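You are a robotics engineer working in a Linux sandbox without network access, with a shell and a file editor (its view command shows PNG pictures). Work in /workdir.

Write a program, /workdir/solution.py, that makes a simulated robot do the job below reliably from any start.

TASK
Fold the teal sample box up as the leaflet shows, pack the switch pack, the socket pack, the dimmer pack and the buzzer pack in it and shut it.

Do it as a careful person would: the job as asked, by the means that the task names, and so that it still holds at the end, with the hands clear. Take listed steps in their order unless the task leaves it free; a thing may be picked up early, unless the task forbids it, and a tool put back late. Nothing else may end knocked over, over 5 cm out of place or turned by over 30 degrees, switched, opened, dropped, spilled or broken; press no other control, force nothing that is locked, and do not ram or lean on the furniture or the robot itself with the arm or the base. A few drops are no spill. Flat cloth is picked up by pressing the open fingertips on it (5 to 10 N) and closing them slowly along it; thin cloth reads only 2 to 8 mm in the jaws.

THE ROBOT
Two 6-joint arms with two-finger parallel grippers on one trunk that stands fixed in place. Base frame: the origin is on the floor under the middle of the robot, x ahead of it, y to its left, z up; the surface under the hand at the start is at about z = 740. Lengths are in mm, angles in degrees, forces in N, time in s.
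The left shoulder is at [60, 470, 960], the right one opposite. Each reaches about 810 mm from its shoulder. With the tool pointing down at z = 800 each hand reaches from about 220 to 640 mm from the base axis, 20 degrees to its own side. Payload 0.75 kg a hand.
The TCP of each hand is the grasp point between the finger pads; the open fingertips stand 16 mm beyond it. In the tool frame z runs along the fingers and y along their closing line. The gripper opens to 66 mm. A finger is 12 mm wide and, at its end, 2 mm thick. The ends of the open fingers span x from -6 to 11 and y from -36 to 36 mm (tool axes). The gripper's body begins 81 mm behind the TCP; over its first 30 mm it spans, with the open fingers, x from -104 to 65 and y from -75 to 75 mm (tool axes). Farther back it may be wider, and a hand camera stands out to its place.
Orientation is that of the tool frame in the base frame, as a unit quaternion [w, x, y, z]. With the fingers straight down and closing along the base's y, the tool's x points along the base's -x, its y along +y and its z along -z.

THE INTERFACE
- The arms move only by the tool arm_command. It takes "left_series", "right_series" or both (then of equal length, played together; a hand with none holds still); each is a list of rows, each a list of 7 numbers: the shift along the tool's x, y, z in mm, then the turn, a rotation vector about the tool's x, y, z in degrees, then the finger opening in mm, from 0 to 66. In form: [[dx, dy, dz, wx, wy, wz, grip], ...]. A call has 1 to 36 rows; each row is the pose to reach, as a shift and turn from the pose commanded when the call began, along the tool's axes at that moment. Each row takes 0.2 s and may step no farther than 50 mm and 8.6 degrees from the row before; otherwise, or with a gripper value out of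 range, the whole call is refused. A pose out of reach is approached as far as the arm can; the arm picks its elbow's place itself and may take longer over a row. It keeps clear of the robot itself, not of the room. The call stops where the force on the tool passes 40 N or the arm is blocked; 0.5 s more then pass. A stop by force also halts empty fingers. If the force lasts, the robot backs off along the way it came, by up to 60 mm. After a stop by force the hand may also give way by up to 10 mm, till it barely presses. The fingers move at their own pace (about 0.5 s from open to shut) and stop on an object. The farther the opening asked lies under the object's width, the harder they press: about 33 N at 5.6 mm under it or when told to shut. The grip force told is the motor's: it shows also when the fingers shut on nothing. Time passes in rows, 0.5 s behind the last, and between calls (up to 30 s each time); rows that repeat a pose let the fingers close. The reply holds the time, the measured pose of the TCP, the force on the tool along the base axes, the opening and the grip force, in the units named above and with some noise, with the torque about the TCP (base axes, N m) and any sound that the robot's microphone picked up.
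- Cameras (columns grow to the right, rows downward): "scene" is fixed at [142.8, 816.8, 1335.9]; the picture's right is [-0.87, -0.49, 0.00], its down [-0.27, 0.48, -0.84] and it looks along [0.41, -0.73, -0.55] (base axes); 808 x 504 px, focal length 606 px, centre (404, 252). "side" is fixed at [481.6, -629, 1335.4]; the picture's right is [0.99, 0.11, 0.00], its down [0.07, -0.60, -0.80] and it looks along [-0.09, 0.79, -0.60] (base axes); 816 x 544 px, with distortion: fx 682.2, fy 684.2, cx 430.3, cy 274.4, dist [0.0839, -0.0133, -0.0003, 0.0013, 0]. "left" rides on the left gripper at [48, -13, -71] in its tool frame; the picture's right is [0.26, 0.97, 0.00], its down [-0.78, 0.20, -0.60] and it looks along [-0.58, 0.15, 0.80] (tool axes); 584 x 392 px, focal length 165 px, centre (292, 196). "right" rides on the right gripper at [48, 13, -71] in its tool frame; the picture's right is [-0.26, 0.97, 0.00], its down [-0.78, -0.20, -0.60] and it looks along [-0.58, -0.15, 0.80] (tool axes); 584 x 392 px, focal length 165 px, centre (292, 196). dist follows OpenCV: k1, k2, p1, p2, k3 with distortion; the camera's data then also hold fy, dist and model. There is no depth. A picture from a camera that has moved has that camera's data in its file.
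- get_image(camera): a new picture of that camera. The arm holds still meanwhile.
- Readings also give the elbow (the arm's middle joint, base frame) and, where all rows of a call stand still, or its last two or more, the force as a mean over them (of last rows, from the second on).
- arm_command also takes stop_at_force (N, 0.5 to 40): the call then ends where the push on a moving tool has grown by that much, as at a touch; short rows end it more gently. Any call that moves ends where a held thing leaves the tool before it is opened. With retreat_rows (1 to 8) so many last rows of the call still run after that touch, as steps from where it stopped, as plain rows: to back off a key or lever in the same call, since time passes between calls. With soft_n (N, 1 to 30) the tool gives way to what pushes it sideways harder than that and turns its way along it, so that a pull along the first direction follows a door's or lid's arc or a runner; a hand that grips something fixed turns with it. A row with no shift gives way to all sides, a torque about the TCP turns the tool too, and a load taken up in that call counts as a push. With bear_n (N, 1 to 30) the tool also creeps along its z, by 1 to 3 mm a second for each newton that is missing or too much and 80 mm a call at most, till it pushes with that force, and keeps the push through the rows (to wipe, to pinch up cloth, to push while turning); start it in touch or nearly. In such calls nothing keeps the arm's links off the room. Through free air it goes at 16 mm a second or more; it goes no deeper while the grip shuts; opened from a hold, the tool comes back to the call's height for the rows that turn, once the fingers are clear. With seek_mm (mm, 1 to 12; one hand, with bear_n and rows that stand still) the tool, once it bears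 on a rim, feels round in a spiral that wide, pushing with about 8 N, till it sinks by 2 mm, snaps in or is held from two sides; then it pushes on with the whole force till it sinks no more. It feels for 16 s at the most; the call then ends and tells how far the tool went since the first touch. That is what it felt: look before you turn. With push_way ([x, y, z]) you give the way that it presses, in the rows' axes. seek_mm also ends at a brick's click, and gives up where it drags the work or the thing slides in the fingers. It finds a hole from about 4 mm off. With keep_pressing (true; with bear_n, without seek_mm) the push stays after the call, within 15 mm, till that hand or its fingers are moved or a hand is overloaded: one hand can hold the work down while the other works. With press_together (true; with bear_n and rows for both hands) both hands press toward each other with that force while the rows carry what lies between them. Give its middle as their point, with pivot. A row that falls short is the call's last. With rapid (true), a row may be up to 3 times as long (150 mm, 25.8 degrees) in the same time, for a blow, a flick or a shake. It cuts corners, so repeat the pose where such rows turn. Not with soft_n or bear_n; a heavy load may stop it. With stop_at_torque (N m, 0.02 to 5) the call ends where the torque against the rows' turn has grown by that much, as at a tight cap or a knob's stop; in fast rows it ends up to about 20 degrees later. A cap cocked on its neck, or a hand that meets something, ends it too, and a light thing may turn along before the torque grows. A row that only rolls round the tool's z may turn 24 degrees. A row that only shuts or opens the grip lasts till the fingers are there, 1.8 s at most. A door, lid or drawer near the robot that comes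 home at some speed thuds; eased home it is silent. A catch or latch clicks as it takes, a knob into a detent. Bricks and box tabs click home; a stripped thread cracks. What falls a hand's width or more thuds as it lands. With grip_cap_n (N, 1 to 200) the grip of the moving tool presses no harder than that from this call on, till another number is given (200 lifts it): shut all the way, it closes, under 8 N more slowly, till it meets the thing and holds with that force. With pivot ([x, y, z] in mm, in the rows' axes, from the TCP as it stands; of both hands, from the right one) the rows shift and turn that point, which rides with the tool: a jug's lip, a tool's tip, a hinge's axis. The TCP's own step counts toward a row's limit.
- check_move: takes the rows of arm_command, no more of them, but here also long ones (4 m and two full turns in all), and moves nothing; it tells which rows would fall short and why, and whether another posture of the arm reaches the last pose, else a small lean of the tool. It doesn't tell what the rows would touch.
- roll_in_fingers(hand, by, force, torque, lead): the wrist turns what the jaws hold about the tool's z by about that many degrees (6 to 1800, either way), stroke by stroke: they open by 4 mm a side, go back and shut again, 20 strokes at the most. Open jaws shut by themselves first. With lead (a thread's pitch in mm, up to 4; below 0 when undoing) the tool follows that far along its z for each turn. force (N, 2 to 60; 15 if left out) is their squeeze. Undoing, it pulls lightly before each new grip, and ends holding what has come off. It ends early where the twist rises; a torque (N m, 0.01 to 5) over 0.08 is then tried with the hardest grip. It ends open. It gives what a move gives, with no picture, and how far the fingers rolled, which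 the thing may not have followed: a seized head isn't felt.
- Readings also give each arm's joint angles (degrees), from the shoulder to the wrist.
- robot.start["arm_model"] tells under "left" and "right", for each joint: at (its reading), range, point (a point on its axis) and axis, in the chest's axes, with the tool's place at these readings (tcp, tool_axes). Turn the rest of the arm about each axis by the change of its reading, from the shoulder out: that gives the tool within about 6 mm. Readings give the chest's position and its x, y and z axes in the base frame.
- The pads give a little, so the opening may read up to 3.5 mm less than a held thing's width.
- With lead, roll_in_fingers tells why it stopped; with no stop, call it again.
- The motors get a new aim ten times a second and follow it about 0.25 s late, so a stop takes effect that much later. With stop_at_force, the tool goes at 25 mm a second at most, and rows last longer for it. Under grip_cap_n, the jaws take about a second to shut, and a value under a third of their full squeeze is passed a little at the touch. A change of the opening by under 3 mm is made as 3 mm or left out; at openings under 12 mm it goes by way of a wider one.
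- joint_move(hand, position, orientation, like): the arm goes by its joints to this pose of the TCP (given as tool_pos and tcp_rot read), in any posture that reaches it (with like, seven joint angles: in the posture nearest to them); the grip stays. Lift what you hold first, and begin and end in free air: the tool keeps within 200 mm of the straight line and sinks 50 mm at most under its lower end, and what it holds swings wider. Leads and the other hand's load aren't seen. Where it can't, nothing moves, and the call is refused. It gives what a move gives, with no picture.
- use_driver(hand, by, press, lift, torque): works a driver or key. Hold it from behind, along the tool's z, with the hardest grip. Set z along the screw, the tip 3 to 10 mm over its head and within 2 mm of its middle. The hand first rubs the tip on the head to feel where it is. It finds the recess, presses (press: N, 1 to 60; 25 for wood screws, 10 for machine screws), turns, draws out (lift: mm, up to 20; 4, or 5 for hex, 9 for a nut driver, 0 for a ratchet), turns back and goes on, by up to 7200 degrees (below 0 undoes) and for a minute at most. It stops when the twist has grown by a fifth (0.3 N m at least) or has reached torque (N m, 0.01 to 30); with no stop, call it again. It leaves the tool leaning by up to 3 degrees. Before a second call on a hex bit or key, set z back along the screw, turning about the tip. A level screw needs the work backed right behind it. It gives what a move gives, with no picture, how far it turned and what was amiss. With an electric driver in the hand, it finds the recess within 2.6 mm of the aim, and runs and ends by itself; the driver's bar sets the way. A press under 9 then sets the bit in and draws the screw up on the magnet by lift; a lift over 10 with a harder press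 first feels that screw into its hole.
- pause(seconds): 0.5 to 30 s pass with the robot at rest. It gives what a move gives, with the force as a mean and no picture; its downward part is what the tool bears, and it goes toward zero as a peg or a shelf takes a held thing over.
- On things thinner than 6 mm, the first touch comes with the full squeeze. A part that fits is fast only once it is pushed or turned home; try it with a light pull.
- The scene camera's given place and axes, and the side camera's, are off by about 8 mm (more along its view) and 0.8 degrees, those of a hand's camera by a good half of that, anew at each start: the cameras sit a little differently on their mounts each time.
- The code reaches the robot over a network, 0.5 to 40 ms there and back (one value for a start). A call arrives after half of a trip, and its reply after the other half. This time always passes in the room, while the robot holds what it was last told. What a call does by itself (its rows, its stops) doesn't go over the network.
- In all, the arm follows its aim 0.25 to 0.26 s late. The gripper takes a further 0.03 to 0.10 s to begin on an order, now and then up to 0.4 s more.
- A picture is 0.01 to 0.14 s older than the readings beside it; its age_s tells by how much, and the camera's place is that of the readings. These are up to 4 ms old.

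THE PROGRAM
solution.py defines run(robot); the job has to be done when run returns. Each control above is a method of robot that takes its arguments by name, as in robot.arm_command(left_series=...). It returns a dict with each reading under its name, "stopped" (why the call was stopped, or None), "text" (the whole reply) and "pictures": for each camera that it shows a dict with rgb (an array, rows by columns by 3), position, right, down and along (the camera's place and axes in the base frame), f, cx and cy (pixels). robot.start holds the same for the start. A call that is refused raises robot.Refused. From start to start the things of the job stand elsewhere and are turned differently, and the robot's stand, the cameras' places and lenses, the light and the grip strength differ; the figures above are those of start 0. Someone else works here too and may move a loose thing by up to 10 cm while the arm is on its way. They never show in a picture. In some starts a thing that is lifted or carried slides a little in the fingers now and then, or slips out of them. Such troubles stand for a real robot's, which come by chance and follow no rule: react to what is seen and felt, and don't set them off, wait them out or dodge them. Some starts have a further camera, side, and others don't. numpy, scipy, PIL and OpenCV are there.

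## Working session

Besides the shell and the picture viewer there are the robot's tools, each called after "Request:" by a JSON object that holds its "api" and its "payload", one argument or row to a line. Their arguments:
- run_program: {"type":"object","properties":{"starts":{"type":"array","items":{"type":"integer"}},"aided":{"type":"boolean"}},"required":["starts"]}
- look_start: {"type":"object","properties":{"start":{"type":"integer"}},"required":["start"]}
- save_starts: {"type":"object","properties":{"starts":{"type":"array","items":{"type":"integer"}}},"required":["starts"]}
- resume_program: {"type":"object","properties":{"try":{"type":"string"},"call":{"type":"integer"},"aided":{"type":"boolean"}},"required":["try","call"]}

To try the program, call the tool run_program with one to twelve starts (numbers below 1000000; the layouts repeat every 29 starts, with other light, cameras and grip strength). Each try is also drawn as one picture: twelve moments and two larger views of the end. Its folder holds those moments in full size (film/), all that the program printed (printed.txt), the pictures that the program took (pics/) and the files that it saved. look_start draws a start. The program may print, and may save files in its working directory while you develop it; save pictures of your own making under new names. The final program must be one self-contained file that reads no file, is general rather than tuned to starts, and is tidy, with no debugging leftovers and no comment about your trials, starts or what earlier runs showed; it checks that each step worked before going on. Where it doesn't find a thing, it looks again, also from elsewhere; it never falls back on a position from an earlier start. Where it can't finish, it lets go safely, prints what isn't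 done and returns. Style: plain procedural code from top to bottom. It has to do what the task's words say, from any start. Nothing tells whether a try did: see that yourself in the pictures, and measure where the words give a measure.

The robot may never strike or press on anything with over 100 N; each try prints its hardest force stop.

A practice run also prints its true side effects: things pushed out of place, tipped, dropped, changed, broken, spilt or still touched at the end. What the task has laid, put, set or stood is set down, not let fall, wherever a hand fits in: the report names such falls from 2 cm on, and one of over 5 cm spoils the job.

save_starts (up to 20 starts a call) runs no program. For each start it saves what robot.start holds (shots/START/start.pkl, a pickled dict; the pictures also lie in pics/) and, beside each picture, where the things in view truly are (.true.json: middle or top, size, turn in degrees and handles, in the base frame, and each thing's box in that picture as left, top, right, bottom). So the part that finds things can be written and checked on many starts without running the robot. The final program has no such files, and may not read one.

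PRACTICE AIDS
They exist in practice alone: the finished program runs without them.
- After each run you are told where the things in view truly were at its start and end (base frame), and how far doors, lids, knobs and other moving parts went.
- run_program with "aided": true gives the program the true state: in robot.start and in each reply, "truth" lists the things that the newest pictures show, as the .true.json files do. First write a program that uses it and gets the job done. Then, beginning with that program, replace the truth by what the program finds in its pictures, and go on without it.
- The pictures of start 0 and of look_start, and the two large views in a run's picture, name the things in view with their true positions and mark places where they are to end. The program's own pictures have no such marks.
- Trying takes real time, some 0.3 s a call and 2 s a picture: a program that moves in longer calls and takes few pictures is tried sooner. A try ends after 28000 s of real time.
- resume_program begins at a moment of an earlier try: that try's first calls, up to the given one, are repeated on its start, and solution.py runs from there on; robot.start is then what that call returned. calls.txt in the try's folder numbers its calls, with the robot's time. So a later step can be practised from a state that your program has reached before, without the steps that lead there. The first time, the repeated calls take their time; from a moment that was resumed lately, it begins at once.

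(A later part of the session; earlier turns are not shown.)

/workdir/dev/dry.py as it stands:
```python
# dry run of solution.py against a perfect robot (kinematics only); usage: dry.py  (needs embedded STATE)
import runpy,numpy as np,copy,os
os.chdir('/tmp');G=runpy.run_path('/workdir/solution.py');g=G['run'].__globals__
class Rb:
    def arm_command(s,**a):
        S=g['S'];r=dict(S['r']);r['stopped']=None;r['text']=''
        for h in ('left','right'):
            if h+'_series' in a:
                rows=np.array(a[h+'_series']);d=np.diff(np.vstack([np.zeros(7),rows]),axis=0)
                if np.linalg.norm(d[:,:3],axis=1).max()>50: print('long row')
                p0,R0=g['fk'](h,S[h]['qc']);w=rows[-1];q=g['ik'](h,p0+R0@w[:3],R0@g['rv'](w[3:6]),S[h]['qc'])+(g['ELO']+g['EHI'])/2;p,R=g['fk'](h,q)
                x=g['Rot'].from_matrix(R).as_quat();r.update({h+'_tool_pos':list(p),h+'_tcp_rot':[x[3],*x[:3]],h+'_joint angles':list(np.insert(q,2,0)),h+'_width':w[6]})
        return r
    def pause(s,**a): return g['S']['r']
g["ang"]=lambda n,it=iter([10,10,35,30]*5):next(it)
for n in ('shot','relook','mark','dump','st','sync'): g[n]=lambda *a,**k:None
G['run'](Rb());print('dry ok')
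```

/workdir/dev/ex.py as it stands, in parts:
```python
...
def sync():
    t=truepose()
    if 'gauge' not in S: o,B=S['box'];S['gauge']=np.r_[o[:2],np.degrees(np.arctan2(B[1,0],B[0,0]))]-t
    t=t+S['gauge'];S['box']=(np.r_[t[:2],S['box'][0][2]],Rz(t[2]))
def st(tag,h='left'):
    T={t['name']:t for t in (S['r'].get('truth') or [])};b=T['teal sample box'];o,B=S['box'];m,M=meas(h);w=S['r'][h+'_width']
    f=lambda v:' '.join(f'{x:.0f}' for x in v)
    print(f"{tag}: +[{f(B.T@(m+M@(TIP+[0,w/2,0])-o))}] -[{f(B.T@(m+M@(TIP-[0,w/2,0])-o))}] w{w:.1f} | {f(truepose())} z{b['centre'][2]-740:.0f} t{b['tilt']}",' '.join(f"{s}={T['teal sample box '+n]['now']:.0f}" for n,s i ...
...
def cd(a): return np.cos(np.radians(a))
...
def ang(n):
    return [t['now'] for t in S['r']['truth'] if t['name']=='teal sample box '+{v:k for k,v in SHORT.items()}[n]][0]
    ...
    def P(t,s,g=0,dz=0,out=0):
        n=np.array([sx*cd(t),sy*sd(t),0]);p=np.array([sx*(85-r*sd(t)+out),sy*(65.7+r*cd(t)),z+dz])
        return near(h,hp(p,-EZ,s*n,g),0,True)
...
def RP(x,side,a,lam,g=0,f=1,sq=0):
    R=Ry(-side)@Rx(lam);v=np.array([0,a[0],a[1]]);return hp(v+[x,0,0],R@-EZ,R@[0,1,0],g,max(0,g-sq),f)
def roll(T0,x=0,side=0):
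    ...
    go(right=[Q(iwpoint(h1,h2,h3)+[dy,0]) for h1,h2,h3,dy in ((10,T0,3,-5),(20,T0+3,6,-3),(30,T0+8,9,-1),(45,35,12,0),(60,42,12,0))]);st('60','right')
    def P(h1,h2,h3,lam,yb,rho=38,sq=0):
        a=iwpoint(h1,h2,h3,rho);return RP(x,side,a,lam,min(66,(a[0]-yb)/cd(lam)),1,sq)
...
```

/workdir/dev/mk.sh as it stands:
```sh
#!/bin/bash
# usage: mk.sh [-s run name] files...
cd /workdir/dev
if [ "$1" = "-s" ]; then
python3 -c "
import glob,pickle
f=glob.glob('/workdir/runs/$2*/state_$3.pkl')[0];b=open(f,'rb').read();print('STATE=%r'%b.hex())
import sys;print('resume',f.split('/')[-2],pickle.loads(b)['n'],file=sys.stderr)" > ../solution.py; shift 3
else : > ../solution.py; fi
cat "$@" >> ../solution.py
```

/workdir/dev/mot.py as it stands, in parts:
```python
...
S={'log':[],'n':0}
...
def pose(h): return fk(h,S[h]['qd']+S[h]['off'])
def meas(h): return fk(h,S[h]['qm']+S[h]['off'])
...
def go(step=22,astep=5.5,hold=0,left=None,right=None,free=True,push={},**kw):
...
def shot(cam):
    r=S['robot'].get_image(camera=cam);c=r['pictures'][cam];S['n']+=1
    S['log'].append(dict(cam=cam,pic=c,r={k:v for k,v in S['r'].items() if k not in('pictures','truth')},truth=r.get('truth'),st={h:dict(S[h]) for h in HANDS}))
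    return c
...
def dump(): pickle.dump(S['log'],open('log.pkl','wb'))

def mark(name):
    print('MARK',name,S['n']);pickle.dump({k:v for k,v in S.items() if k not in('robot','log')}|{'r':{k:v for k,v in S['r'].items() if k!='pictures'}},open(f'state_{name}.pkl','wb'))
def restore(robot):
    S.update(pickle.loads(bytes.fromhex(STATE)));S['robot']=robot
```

Request:
{"api": "resume_program", "payload": {
  "try": "030_start16",
  "call": 199,
  "aided": true
}}

```text
start 16: the program ran to its end; ended at 458 s after 22 calls; force stops 1, the hardest at 44 N; side effects: kit front is still touched; kit inner is still touched; picture: runs/033_start16/film.png
truly, at the start (base frame, mm): teal sample box middle [423.0, 178.0, 741.0], turned 14.0 degrees; switch pack middle [312.0, -122.0, 755.0], turned -141.0 degrees; teal sample box inside top [422.0, 179.0, 743.0], turned 14.0 degrees; socket pack middle [529.0, -322.0, 755.0], turned -31.0 degrees; dimmer pack middle [405.0, -119.0, 755.0], turned 99.0 degrees; buzzer pack middle [434.0, -339.0, 755.0], turned 89.0 degrees; teal sample box left front ear middle [340.0, 59.0, 741.0], turned to -0.0 degrees (shut 90.0, open 0.0); teal sample box left side middle [317.0, 151.0, 741.0], turned to -0.0 degrees (shut 90.0, open 0.0); teal sample box front wall middle [446.0, 86.0, 741.0], turned to -0.0 degrees (shut 90.0, open 0.0); teal sample box left back ear middle [294.0, 242.0, 741.0], turned to 0.0 degrees (shut 90.0, open 0.0); teal sample box wall top middle [453.0, 59.0, 741.0], turned to -0.0 degrees (shut 90.0, open 0.0); teal sample box inner wall middle [460.0, 32.0, 741.0], turned to -0.0 degrees (shut 90.0, open 0.0); teal sample box back wall middle [399.0, 269.0, 741.0], turned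 to -0.0 degrees (shut 90.0, open 0.0); teal sample box left lid wing middle [282.0, 334.0, 741.0], turned to 0.0 degrees (shut 90.0, open 0.0); teal sample box right front ear middle [552.0, 113.0, 741.0], turned to -0.0 degrees (shut 90.0, open 0.0); teal sample box right side middle [528.0, 205.0, 741.0], turned to -0.0 degrees (shut 90.0, open 0.0)
truly, at the end (base frame, mm): teal sample box middle [381.0, 124.0, 742.0], turned 0.0 degrees; switch pack middle [312.0, -122.0, 755.0], turned -141.0 degrees; teal sample box inside top [381.0, 125.0, 743.0], turned 0.0 degrees; socket pack middle [529.0, -322.0, 755.0], turned -31.0 degrees; dimmer pack middle [405.0, -119.0, 755.0], turned 99.0 degrees; buzzer pack middle [434.0, -339.0, 755.0], turned 89.0 degrees; teal sample box inner wall middle [381.0, 67.0, 772.0], turned to 112.4 degrees (shut 90.0, open 0.0); teal sample box front wall middle [381.0, 54.0, 767.0], turned to 89.3 degrees (shut 90.0, open 0.0); teal sample box wall top middle [381.0, 57.0, 794.0], turned to 50.5 degrees (shut 90.0, open 0.0); teal sample box left front ear middle [325.0, 58.0, 768.0], turned to 89.6 degrees (shut 90.0, open 0.0); teal sample box right front ear middle [437.0, 57.0, 768.0], turned to 89.5 degrees (shut 90.0, open 0.0); teal sample box left side middle [296.0, 124.0, 767.0], turned to 87.6 degrees (shut 90.0, open 0.0); teal sample box right back ear middle [439.0, 195.0, 768.0], turned to 77.2 degrees (shut 90.0, open 0.0); teal sample box left back ear middle [324.0, 195.0, 768.0], turned to 78.3 degrees (shut 90.0, open 0.0); teal sample box back wall middle [382.0, 218.0, 742.0], turned to 0.0 degrees (shut 90.0, open 0.0); teal sample box right side middle [466.0, 123.0, 767.0], turned to 87.6 degrees (shut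 90.0, open 0.0)
truly, parts that move: teal sample box left front ear turns from 90 (shut) to 0 (open) degrees: -0 at the start, -0 to 103.3 on the way, 89.6 at the end; teal sample box left side turns from 90 (shut) to 0 (open) degrees: -0 at the start, -0 to 88 on the way, 87.6 at the end; teal sample box front wall turns from 90 (shut) to 0 (open) degrees: -0 at the start, -0 to 92.5 on the way, 89.3 at the end; teal sample box left back ear turns from 90 (shut) to 0 (open) degrees: 0 at the start, 0 to 78.6 on the way, 78.3 at the end; teal sample box wall top turns from 90 (shut) to 0 (open) degrees: -0 at the start, -0 to 61.3 on the way, 50.5 at the end; teal sample box inner wall turns from 90 (shut) to 0 (open) degrees: -0 at the start, -0 to 118.3 on the way, 112.4 at the end; teal sample box back wall turns from 90 (shut) to 0 (open) degrees: -0 at the start, -0.1 to -0 on the way, 0 at the end; teal sample box left lid wing turns from 90 (shut) to 0 (open) degrees: 0 at the start, 0 to 0 on the way, 0 at the end
hold: +[19 30 6] -[19 30 6] w0.0 | 384 137 -1 z1 t0 LS=82 RS=76 LF=79 RF=66 LB=79 RB=78 WT=19
60: +[-9 -80 88] -[-9 -80 88] w0.0 | 383 137 -0 z1 t0 LS=79 RS=69 LF=82 RF=76 LB=79 RB=78 FW=60 WT=42 IW=12
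(70, 50, 12): +[-11 -56 87] -[-3 -90 67] w40.0 | 383 137 -0 z1 t0 LS=78 RS=69 LF=86 RF=84 LB=79 RB=78 FW=76 WT=42 IW=12
(76, 60, 12): +[-11 -42 80] -[0 -82 51] w50.4 | 383 137 -0 z1 t0 LS=78 RS=69 LF=91 RF=98 LB=79 RB=78 FW=85 WT=45 IW=14
(81, 72, 12): +[-10 -31 71] -[2 -75 38] w56.2 | 383 137 -0 z1 t0 LS=80 RS=73 LF=103 RF=113 LB=79 RB=78 FW=92 WT=50 IW=16
(84, 82, 12): +[-10 -28 63] -[2 -73 32] w55.8 | 383 137 -0 z1 t0 LS=80 RS=78 LF=103 RF=116 LB=79 RB=78 FW=92 WT=43 IW=37
(85, 90, 15): +[-7 -24 61] -[3 -70 32] w55.8 | 383 137 -0 z1 t0 LS=81 RS=79 LF=103 RF=116 LB=79 RB=78 FW=92 WT=43 IW=41
(85, 90, 30): +[-6 -27 57] -[2 -69 34] w48.2 | 383 138 -0 z1 t0 LS=81 RS=81 LF=102 RF=116 LB=79 RB=78 FW=92 WT=36 IW=55
(86, 90, 45): +[-6 -28 56] -[-1 -68 39] w43.9 | 383 138 -0 z1 t0 LS=81 RS=82 LF=102 RF=115 LB=79 RB=78 FW=92 WT=30 IW=65
MARK w135 214
free: +[-6 -30 55] -[-1 -68 39] w42.1 | 383 138 -0 z1 t0 LS=82 RS=83 LF=102 RF=115 LB=79 RB=78 FW=92 WT=28 IW=69
(88, 90, 60): +[-6 -32 54] -[-3 -68 45] w37.8 | 383 138 -0 z1 t0 LS=82 RS=84 LF=100 RF=113 LB=79 RB=78 FW=92 WT=20 IW=80
(89, 90, 75): +[-6 -33 52] -[-5 -68 48] w35.6 | 383 138 -0 z1 t0 LS=82 RS=85 LF=98 RF=112 LB=79 RB=78 FW=91 WT=14 IW=89
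(90, 90, 90): +[-12 -66 9] -[-12 -74 10] w8.3 | 382 133 -1 z1 t0 LS=88 RS=88 LF=90 RF=90 LB=78 RB=77 FW=90 WT=61 IW=118
STOP stopped in row 2 (right hand): the force on the tool passed its limit at 44 N (the readings are from after the
open: +[-12 -63 5] -[-12 -85 6] w22.3 | 381 124 -0 z2 t0 LS=88 RS=88 LF=90 RF=90 LB=78 RB=77 FW=90 WT=51 IW=113
MARK front 219
```

```bash
cd /workdir/dev
python3 - <<'E'
s=open('ex.py').read()
a=s.index("    def P(h1,h2,h3,lam,yb")
s=s[:a]+'''    def P(y,z,lam,yb): return RP(x,side,[y,z],lam,min(66,(y-yb)/cd(lam)),1)
    for k in ((-64,84,32,-94),(-54,76,36,-84),(-48,68,36,-79),(-44,60,34,-77),(-42,52,32,-76),(-42,44,28,-75),(-45,36,22,-74)):
        go(right=[P(*k)]);st(str(k),'right')
    mark('w135')
    p,R_=pose('left');go(left=[(p-R_[:,2]*100,R_,0)]);st('free','right')
    for k in ((-50,34,12,-72),(-55,36,5,-71),(-59,38,0,-70.5)):
        go(right=[P(*k)],hold=1);st(str(k),'right')
    mark('shut')
    for z in (30,22,14):
        go(right=[P(-59.5,z,0,-70.5)],hold=1);st(str(z),'right')
    mark('slid');print(S['r']['text'])
'''
open('ex.py','w').write(s)
E
cat > e1.py <<'E'
def run(robot):
    restore(robot)
    try:
        sync();roll(ang('WT')+ang('IW'),-40,18)
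        shot('right');shot('side')
    finally: dump()
E
./mk.sh -s 030 iw kin.py mot.py cal.py ex.py e1.py;  python3 dry.py 2>&1 | grep -v '^ '| tail -6
```

```text
dry okresume 030_start16 199
```

Request:
{"api": "resume_program", "payload": {
  "try": "030_start16",
  "call": 199,
  "aided": true
}}

```text
start 16: the program ran to its end; ended at 461 s after 23 calls; force stops 1, the hardest at 40 N; side effects: kit front is still touched; kit inner is still touched; picture: runs/034_start16/film.png
truly, at the start (base frame, mm): teal sample box middle [423.0, 178.0, 741.0], turned 14.0 degrees; switch pack middle [312.0, -122.0, 755.0], turned -141.0 degrees; teal sample box inside top [422.0, 179.0, 743.0], turned 14.0 degrees; socket pack middle [529.0, -322.0, 755.0], turned -31.0 degrees; dimmer pack middle [405.0, -119.0, 755.0], turned 99.0 degrees; buzzer pack middle [434.0, -339.0, 755.0], turned 89.0 degrees; teal sample box left front ear middle [340.0, 59.0, 741.0], turned to -0.0 degrees (shut 90.0, open 0.0); teal sample box left side middle [317.0, 151.0, 741.0], turned to -0.0 degrees (shut 90.0, open 0.0); teal sample box front wall middle [446.0, 86.0, 741.0], turned to -0.0 degrees (shut 90.0, open 0.0); teal sample box left back ear middle [294.0, 242.0, 741.0], turned to 0.0 degrees (shut 90.0, open 0.0); teal sample box wall top middle [453.0, 59.0, 741.0], turned to -0.0 degrees (shut 90.0, open 0.0); teal sample box inner wall middle [460.0, 32.0, 741.0], turned to -0.0 degrees (shut 90.0, open 0.0); teal sample box back wall middle [399.0, 269.0, 741.0], turned to -0.0 degrees (shut 90.0, open 0.0); teal sample box left lid wing middle [282.0, 334.0, 741.0], turned to 0.0 degrees (shut 90.0, open 0.0); teal sample box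 right front ear middle [552.0, 113.0, 741.0], turned to -0.0 degrees (shut 90.0, open 0.0); teal sample box right side middle [528.0, 205.0, 741.0], turned to -0.0 degrees (shut 90.0, open 0.0)
truly, at the end (base frame, mm): teal sample box middle [386.0, 147.0, 741.0], turned 0.0 degrees; switch pack middle [312.0, -122.0, 755.0], turned -141.0 degrees; teal sample box inside top [386.0, 148.0, 743.0], turned 0.0 degrees; socket pack middle [529.0, -322.0, 755.0], turned -31.0 degrees; dimmer pack middle [405.0, -119.0, 755.0], turned 99.0 degrees; buzzer pack middle [434.0, -339.0, 755.0], turned 89.0 degrees; teal sample box left front ear middle [331.0, 83.0, 767.0], turned to 93.0 degrees (shut 90.0, open 0.0); teal sample box wall top middle [386.0, 82.0, 791.0], turned to 94.6 degrees (shut 90.0, open 0.0); teal sample box inner wall middle [386.0, 102.0, 773.0], turned to 40.3 degrees (shut 90.0, open 0.0); teal sample box front wall middle [386.0, 78.0, 767.0], turned to 90.6 degrees (shut 90.0, open 0.0); teal sample box left side middle [302.0, 147.0, 767.0], turned to 89.9 degrees (shut 90.0, open 0.0); teal sample box left back ear middle [330.0, 218.0, 767.0], turned to 78.5 degrees (shut 90.0, open 0.0); teal sample box right back ear middle [443.0, 218.0, 767.0], turned to 77.4 degrees (shut 90.0, open 0.0); teal sample box right front ear middle [441.0, 82.0, 767.0], turned to 92.9 degrees (shut 90.0, open 0.0); teal sample box back wall middle [386.0, 241.0, 741.0], turned to 0.0 degrees (shut 90.0, open 0.0); teal sample box right side middle [470.0, 147.0, 767.0], turned to 89.9 degrees (shut 90.0, open 0.0)
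truly, parts that move: teal sample box left front ear turns from 90 (shut) to 0 (open) degrees: -0 at the start, -0 to 103.3 on the way, 93 at the end; teal sample box left side turns from 90 (shut) to 0 (open) degrees: -0 at the start, -0 to 89.9 on the way, 89.9 at the end; teal sample box front wall turns from 90 (shut) to 0 (open) degrees: -0 at the start, -0 to 91.1 on the way, 90.6 at the end; teal sample box left back ear turns from 90 (shut) to 0 (open) degrees: 0 at the start, 0 to 78.6 on the way, 78.5 at the end; teal sample box wall top turns from 90 (shut) to 0 (open) degrees: -0 at the start, -0 to 94.6 on the way, 94.6 at the end; teal sample box inner wall turns from 90 (shut) to 0 (open) degrees: -0 at the start, -0 to 40.3 on the way, 40.3 at the end; teal sample box back wall turns from 90 (shut) to 0 (open) degrees: -0 at the start, -0.1 to -0 on the way, 0 at the end; teal sample box left lid wing turns from 90 (shut) to 0 (open) degrees: 0 at the start, 0 to 0 on the way, 0 at the end
 z1 t0 LS=78 RS=69 LF=88 RF=92 LB=79 RB=78 FW=82 WT=42 IW=12
(-48, 68, 36, -79): +[-38 -45 74] -[-31 -76 52] w38.5 | 384 137 -1 z1 t0 LS=78 RS=70 LF=95 RF=102 LB=79 RB=78 FW=88 WT=45 IW=14
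(-44, 60, 34, -77): +[-38 -40 68] -[-32 -72 46] w38.9 | 384 137 -1 z1 t0 LS=81 RS=74 LF=99 RF=110 LB=79 RB=78 FW=89 WT=55 IW=15
(-42, 52, 32, -76): +[-38 -37 62] -[-32 -70 41] w39.6 | 384 137 -1 z1 t0 LS=84 RS=80 LF=103 RF=117 LB=79 RB=78 FW=91 WT=64 IW=16
(-42, 44, 28, -75): +[-38 -38 51] -[-33 -73 34] w39.2 | 384 137 -1 z1 t0 LS=89 RS=92 LF=99 RF=117 LB=79 RB=78 FW=89 WT=81 IW=20
(-45, 36, 22, -74): +[-38 -38 51] -[-34 -71 38] w35.6 | 384 137 -1 z1 t0 LS=89 RS=92 LF=97 RF=116 LB=79 RB=78 FW=88 WT=81 IW=20
MARK w135 213
free: +[-39 -39 51] -[-34 -71 38] w35.6 | 384 137 -1 z1 t0 LS=89 RS=92 LF=97 RF=116 LB=79 RB=78 FW=88 WT=81 IW=20
(-50, 34, 12, -72): +[-38 -39 51] -[-36 -72 44] w33.1 | 384 137 -1 z1 t0 LS=88 RS=92 LF=92 RF=114 LB=79 RB=78 FW=88 WT=80 IW=22
(-55, 36, 5, -71): +[-38 -41 51] -[-37 -72 47] w32.0 | 384 137 -1 z1 t0 LS=87 RS=92 LF=92 RF=113 LB=79 RB=78 FW=88 WT=77 IW=28
(-59, 38, 0, -70.5): +[-39 -44 51] -[-39 -74 50] w29.5 | 383 136 -1 z1 t0 LS=87 RS=92 LF=91 RF=112 LB=79 RB=78 FW=87 WT=74 IW=33
MARK shut 217
30: +[-39 -45 51] -[-38 -73 50] w28.4 | 383 136 -1 z1 t0 LS=87 RS=92 LF=90 RF=111 LB=79 RB=78 FW=87 WT=71 IW=38
STOP stopped in row 2 (right hand): the force on the tool passed its limit at 40 N (the readings are from after the
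22: +[-38 -41 51] -[-38 -78 50] w37.8 | 383 136 -1 z1 t0 LS=87 RS=87 LF=93 RF=94 LB=79 RB=78 FW=90 WT=71 IW=35
14: +[-34 -47 48] -[-34 -61 47] w14.0 | 386 147 0 z1 t0 LS=90 RS=90 LF=93 RF=93 LB=78 RB=77 FW=91 WT=94 IW=40
MARK slid 220
time_s: 460.8
left_tool_pos: [383.9, 218.1, 848.0]
left_tcp_rot: [0.121, 0.802, -0.56, 0.167]
left_ft_force: [0.5, -0.2, -0.2]
left_torque: [0.01, 0.08, 0.01]
left_width: 0.0
left_gripper_force: 0.1
left_joint angles: [30.6, 13.5, 0.0, 120.1, 30.2, 31.3, 116.8]
left_elbow: [169.9, 405.1, 1238.0]
right_tool_pos: [347.0, 80.2, 804.9]
right_tcp_rot: [0.152, 0.012, 0.988, 0.029]
right_ft_force: [-12.0, -24.0, 16.2]
right_torque: [-0.04, 0.04, 0.05]
right_width: 14.0
right_gripper_force: 15.2
right_joint angles: [67.2, 61.0, 0.0, 40.3, -15.8, 69.7, 72.9]
right_elbow: [173.1, -201.9, 1054.1]
right joints allow a turn about the tool's z of: [100.0, -240.0]
chest position: [-0.2, -0.1, 960.0]
chest axes: [[1.0, 0.0, 0.0002], [0.0, 1.0, 0.0002], [-0.0002, -0.0002, 1.0]]
stops so far: 5, the hardest at 40 N
```

```bash
cd /workdir/dev
cat >> ex.py <<'E'
def servo(h,ws,f=0,n=1,lim=10,gain=.8,**kw):
    c=S[h];b=c.get('bias',np.zeros(3))
    for i in range(n):
        go(**{h:[(p+b,R,g) for p,R,g in (ws if i==0 else ws[-1:])]},free=False,**kw);p,R,g=ws[-1];m,M=meas(h)
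        e=p+R@(TIP+[0,f*g/2,0])-m-M@(TIP+[0,f*g/2,0]);b=b+gain*e;b*=min(1,lim/np.linalg.norm(b));c['bias']=b
        if np.linalg.norm(e)<1: break
E
cat > e1.py <<'E'
def run(robot):
    restore(robot)
    try:
        sync();x,side=-38,18
        def P(y,z,lam,yb): return RP(x,side,[y,z],lam,min(66,(y-yb)/cd(lam)),1)
        go(right=[P(-57,50,0,-71),P(-36,52,10,-71)],grip_cap_n=30);st('a','right')
        for k in ((-32,40,10,-71),(-38,28,6,-71),(-47,22,3,-71),(-54,20,0,-71),(-58,20,0,-71),(-60,20,0,-70.5)):
            servo('right',[P(*k)],1,2);st(str(k),'right');print(S['r']['text'].split('\n')[-2:]) if 'chest' not in S['r']['text'].split('\n')[-2] else 0
        mark('shut');shot('right')
        go(right=[P(-45,20,0,-75)],hold=2);st('open','right')
    finally: dump()
E
./mk.sh -s 034 slid kin.py mot.py cal.py ex.py e1.py;  python3 dry.py 2>&1 | grep -v '^ '| tail -2
```

```text
Traceback (most recent call last):
IndexError: list index out of rangeresume 034_start16 220
```

Request:
{"api": "resume_program", "payload": {
  "try": "034_start16",
  "call": 220,
  "aided": true
}}

```text
start 16: the program crashed; ended at 474 s after 14 calls; force stops 1, the hardest at 40 N; side effects: kit front is still touched; kit inner is still touched; picture: runs/035_start16/film.png
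truly, at the start (base frame, mm): teal sample box middle [423.0, 178.0, 741.0], turned 14.0 degrees; switch pack middle [312.0, -122.0, 755.0], turned -141.0 degrees; teal sample box inside top [422.0, 179.0, 743.0], turned 14.0 degrees; socket pack middle [529.0, -322.0, 755.0], turned -31.0 degrees; dimmer pack middle [405.0, -119.0, 755.0], turned 99.0 degrees; buzzer pack middle [434.0, -339.0, 755.0], turned 89.0 degrees; teal sample box left front ear middle [340.0, 59.0, 741.0], turned to -0.0 degrees (shut 90.0, open 0.0); teal sample box left side middle [317.0, 151.0, 741.0], turned to -0.0 degrees (shut 90.0, open 0.0); teal sample box front wall middle [446.0, 86.0, 741.0], turned to -0.0 degrees (shut 90.0, open 0.0); teal sample box left back ear middle [294.0, 242.0, 741.0], turned to 0.0 degrees (shut 90.0, open 0.0); teal sample box wall top middle [453.0, 59.0, 741.0], turned to -0.0 degrees (shut 90.0, open 0.0); teal sample box inner wall middle [460.0, 32.0, 741.0], turned to -0.0 degrees (shut 90.0, open 0.0); teal sample box back wall middle [399.0, 269.0, 741.0], turned to -0.0 degrees (shut 90.0, open 0.0); teal sample box left lid wing middle [282.0, 334.0, 741.0], turned to 0.0 degrees (shut 90.0, open 0.0); teal sample box right front ear middle [552.0, 113.0, 741.0], turned to -0.0 degrees (shut 90.0, open 0.0); teal sample box right side middle [528.0, 205.0, 741.0], turned to -0.0 degrees (shut 90.0, open 0.0)
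truly, at the end (base frame, mm): teal sample box middle [384.0, 147.0, 742.0], turned 0.0 degrees; switch pack middle [312.0, -122.0, 755.0], turned -141.0 degrees; teal sample box inside top [384.0, 148.0, 743.0], turned 0.0 degrees; socket pack middle [529.0, -322.0, 755.0], turned -31.0 degrees; dimmer pack middle [405.0, -119.0, 755.0], turned 99.0 degrees; buzzer pack middle [434.0, -339.0, 755.0], turned 89.0 degrees; teal sample box left front ear middle [329.0, 81.0, 767.0], turned to 89.5 degrees (shut 90.0, open 0.0); teal sample box wall top middle [384.0, 80.0, 792.0], turned to 88.0 degrees (shut 90.0, open 0.0); teal sample box inner wall middle [384.0, 91.0, 769.0], turned to 75.1 degrees (shut 90.0, open 0.0); teal sample box front wall middle [384.0, 77.0, 767.0], turned to 88.7 degrees (shut 90.0, open 0.0); teal sample box left side middle [300.0, 147.0, 767.0], turned to 89.3 degrees (shut 90.0, open 0.0); teal sample box right front ear middle [439.0, 81.0, 768.0], turned to 89.5 degrees (shut 90.0, open 0.0); teal sample box right back ear middle [441.0, 219.0, 767.0], turned to 77.3 degrees (shut 90.0, open 0.0); teal sample box left back ear middle [327.0, 218.0, 767.0], turned to 78.4 degrees (shut 90.0, open 0.0); teal sample box back wall middle [384.0, 241.0, 741.0], turned to 0.2 degrees (shut 90.0, open 0.0); teal sample box right side middle [468.0, 147.0, 767.0], turned to 89.1 degrees (shut 90.0, open 0.0)
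truly, parts that move: teal sample box left front ear turns from 90 (shut) to 0 (open) degrees: -0 at the start, -0 to 103.3 on the way, 89.5 at the end; teal sample box left side turns from 90 (shut) to 0 (open) degrees: -0 at the start, -0 to 89.9 on the way, 89.3 at the end; teal sample box front wall turns from 90 (shut) to 0 (open) degrees: -0 at the start, -0 to 91.1 on the way, 88.7 at the end; teal sample box left back ear turns from 90 (shut) to 0 (open) degrees: 0 at the start, 0 to 78.6 on the way, 78.4 at the end; teal sample box wall top turns from 90 (shut) to 0 (open) degrees: -0 at the start, -0 to 95 on the way, 88 at the end; teal sample box inner wall turns from 90 (shut) to 0 (open) degrees: -0 at the start, -0 to 75.1 on the way, 75.1 at the end; teal sample box back wall turns from 90 (shut) to 0 (open) degrees: -0 at the start, -0.1 to 0.2 on the way, 0.2 at the end; teal sample box left lid wing turns from 90 (shut) to 0 (open) degrees: 0 at the start, 0 to 0 on the way, 0 at the end
a: +[-37 -36 57] -[-35 -70 51] w35.3 | 386 151 -0 z1 t0 LS=86 RS=86 LF=89 RF=89 LB=78 RB=77 FW=85 WT=71 IW=27
(-32, 40, 10, -71): +[-37 -30 43] -[-35 -69 35] w39.6 | 385 154 -0 z2 t0 LS=88 RS=88 LF=89 RF=89 LB=78 RB=77 FW=86 WT=80 IW=39
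STOP stopped in row 1 (right hand): the held thing left the tool; the commanded pose is now the measured one
(-38, 28, 6, -71): +[-39 -38 31] -[-37 -70 27] w33.1 | 384 152 -0 z1 t0 LS=89 RS=89 LF=89 RF=89 LB=78 RB=77 FW=88 WT=89 IW=52
STOP stopped in row 1 (right hand): the held thing left the tool; the commanded pose is now the measured one
(-47, 22, 3, -71): +[-37 -45 26] -[-37 -69 24] w23.4 | 384 150 0 z1 t0 LS=90 RS=90 LF=90 RF=90 LB=78 RB=77 FW=89 WT=95 IW=59
(-54, 20, 0, -71): +[-37 -52 26] -[-37 -71 25] w19.1 | 384 148 -0 z1 t0 LS=90 RS=90 LF=90 RF=90 LB=78 RB=77 FW=89 WT=94 IW=66
(-58, 20, 0, -71): +[-37 -53 26] -[-37 -70 25] w17.6 | 384 148 -0 z2 t0 LS=90 RS=89 LF=90 RF=90 LB=78 RB=77 FW=89 WT=90 IW=72
(-60, 20, 0, -70.5): +[-37 -54 26] -[-37 -71 26] w17.3 | 384 147 0 z2 t0 LS=89 RS=89 LF=90 RF=90 LB=78 RB=77 FW=89 WT=88 IW=75
MARK shut 233
Traceback (most recent call last):
  File "solution.py", line 389, in run
    go(right=[P(-45,20,0,-75)],hold=2);st('open','right')
    ~~^^^^^^^^^^^^^^^^^^^^^^^^^^^^^^^^
  File "solution.py", line 94, in go
    if (len(P)==1 and gp[0]<0) or gp[1]<0 or (qd<QLO).any() or (qd>QHI).any(): raise RuntimeError(f'{h} at {np.round(p)} gaps {np.round(gp)} q {np.round(qd)}')
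                                                                               ^^^^^^^^^^^^^^^^^^^^^^^^^^^^^^^^^^^^^^^^^^^^^^^^^^^^^^^^^^^^^^^^^^^^^^^^^^^^^^^^
RuntimeError: right at [347.  86. 776.] gaps [56. 50.] q [ 68.  70.  27. -17.  76.  71.]
```

```bash
cd /workdir; ls dev; ls runs | tail -5
```

```text
cal.py
crop.py
dry.py
e1.py
ex.py
fit1.py
fit2.py
kin.py
lib0.py
maps.py
mk.sh
mont.py
mot.py
plot.py
util.py
v1.py
v2.py
v3.py
v4.py
031_start16
032_start16
033_start16
034_start16
035_start16
```

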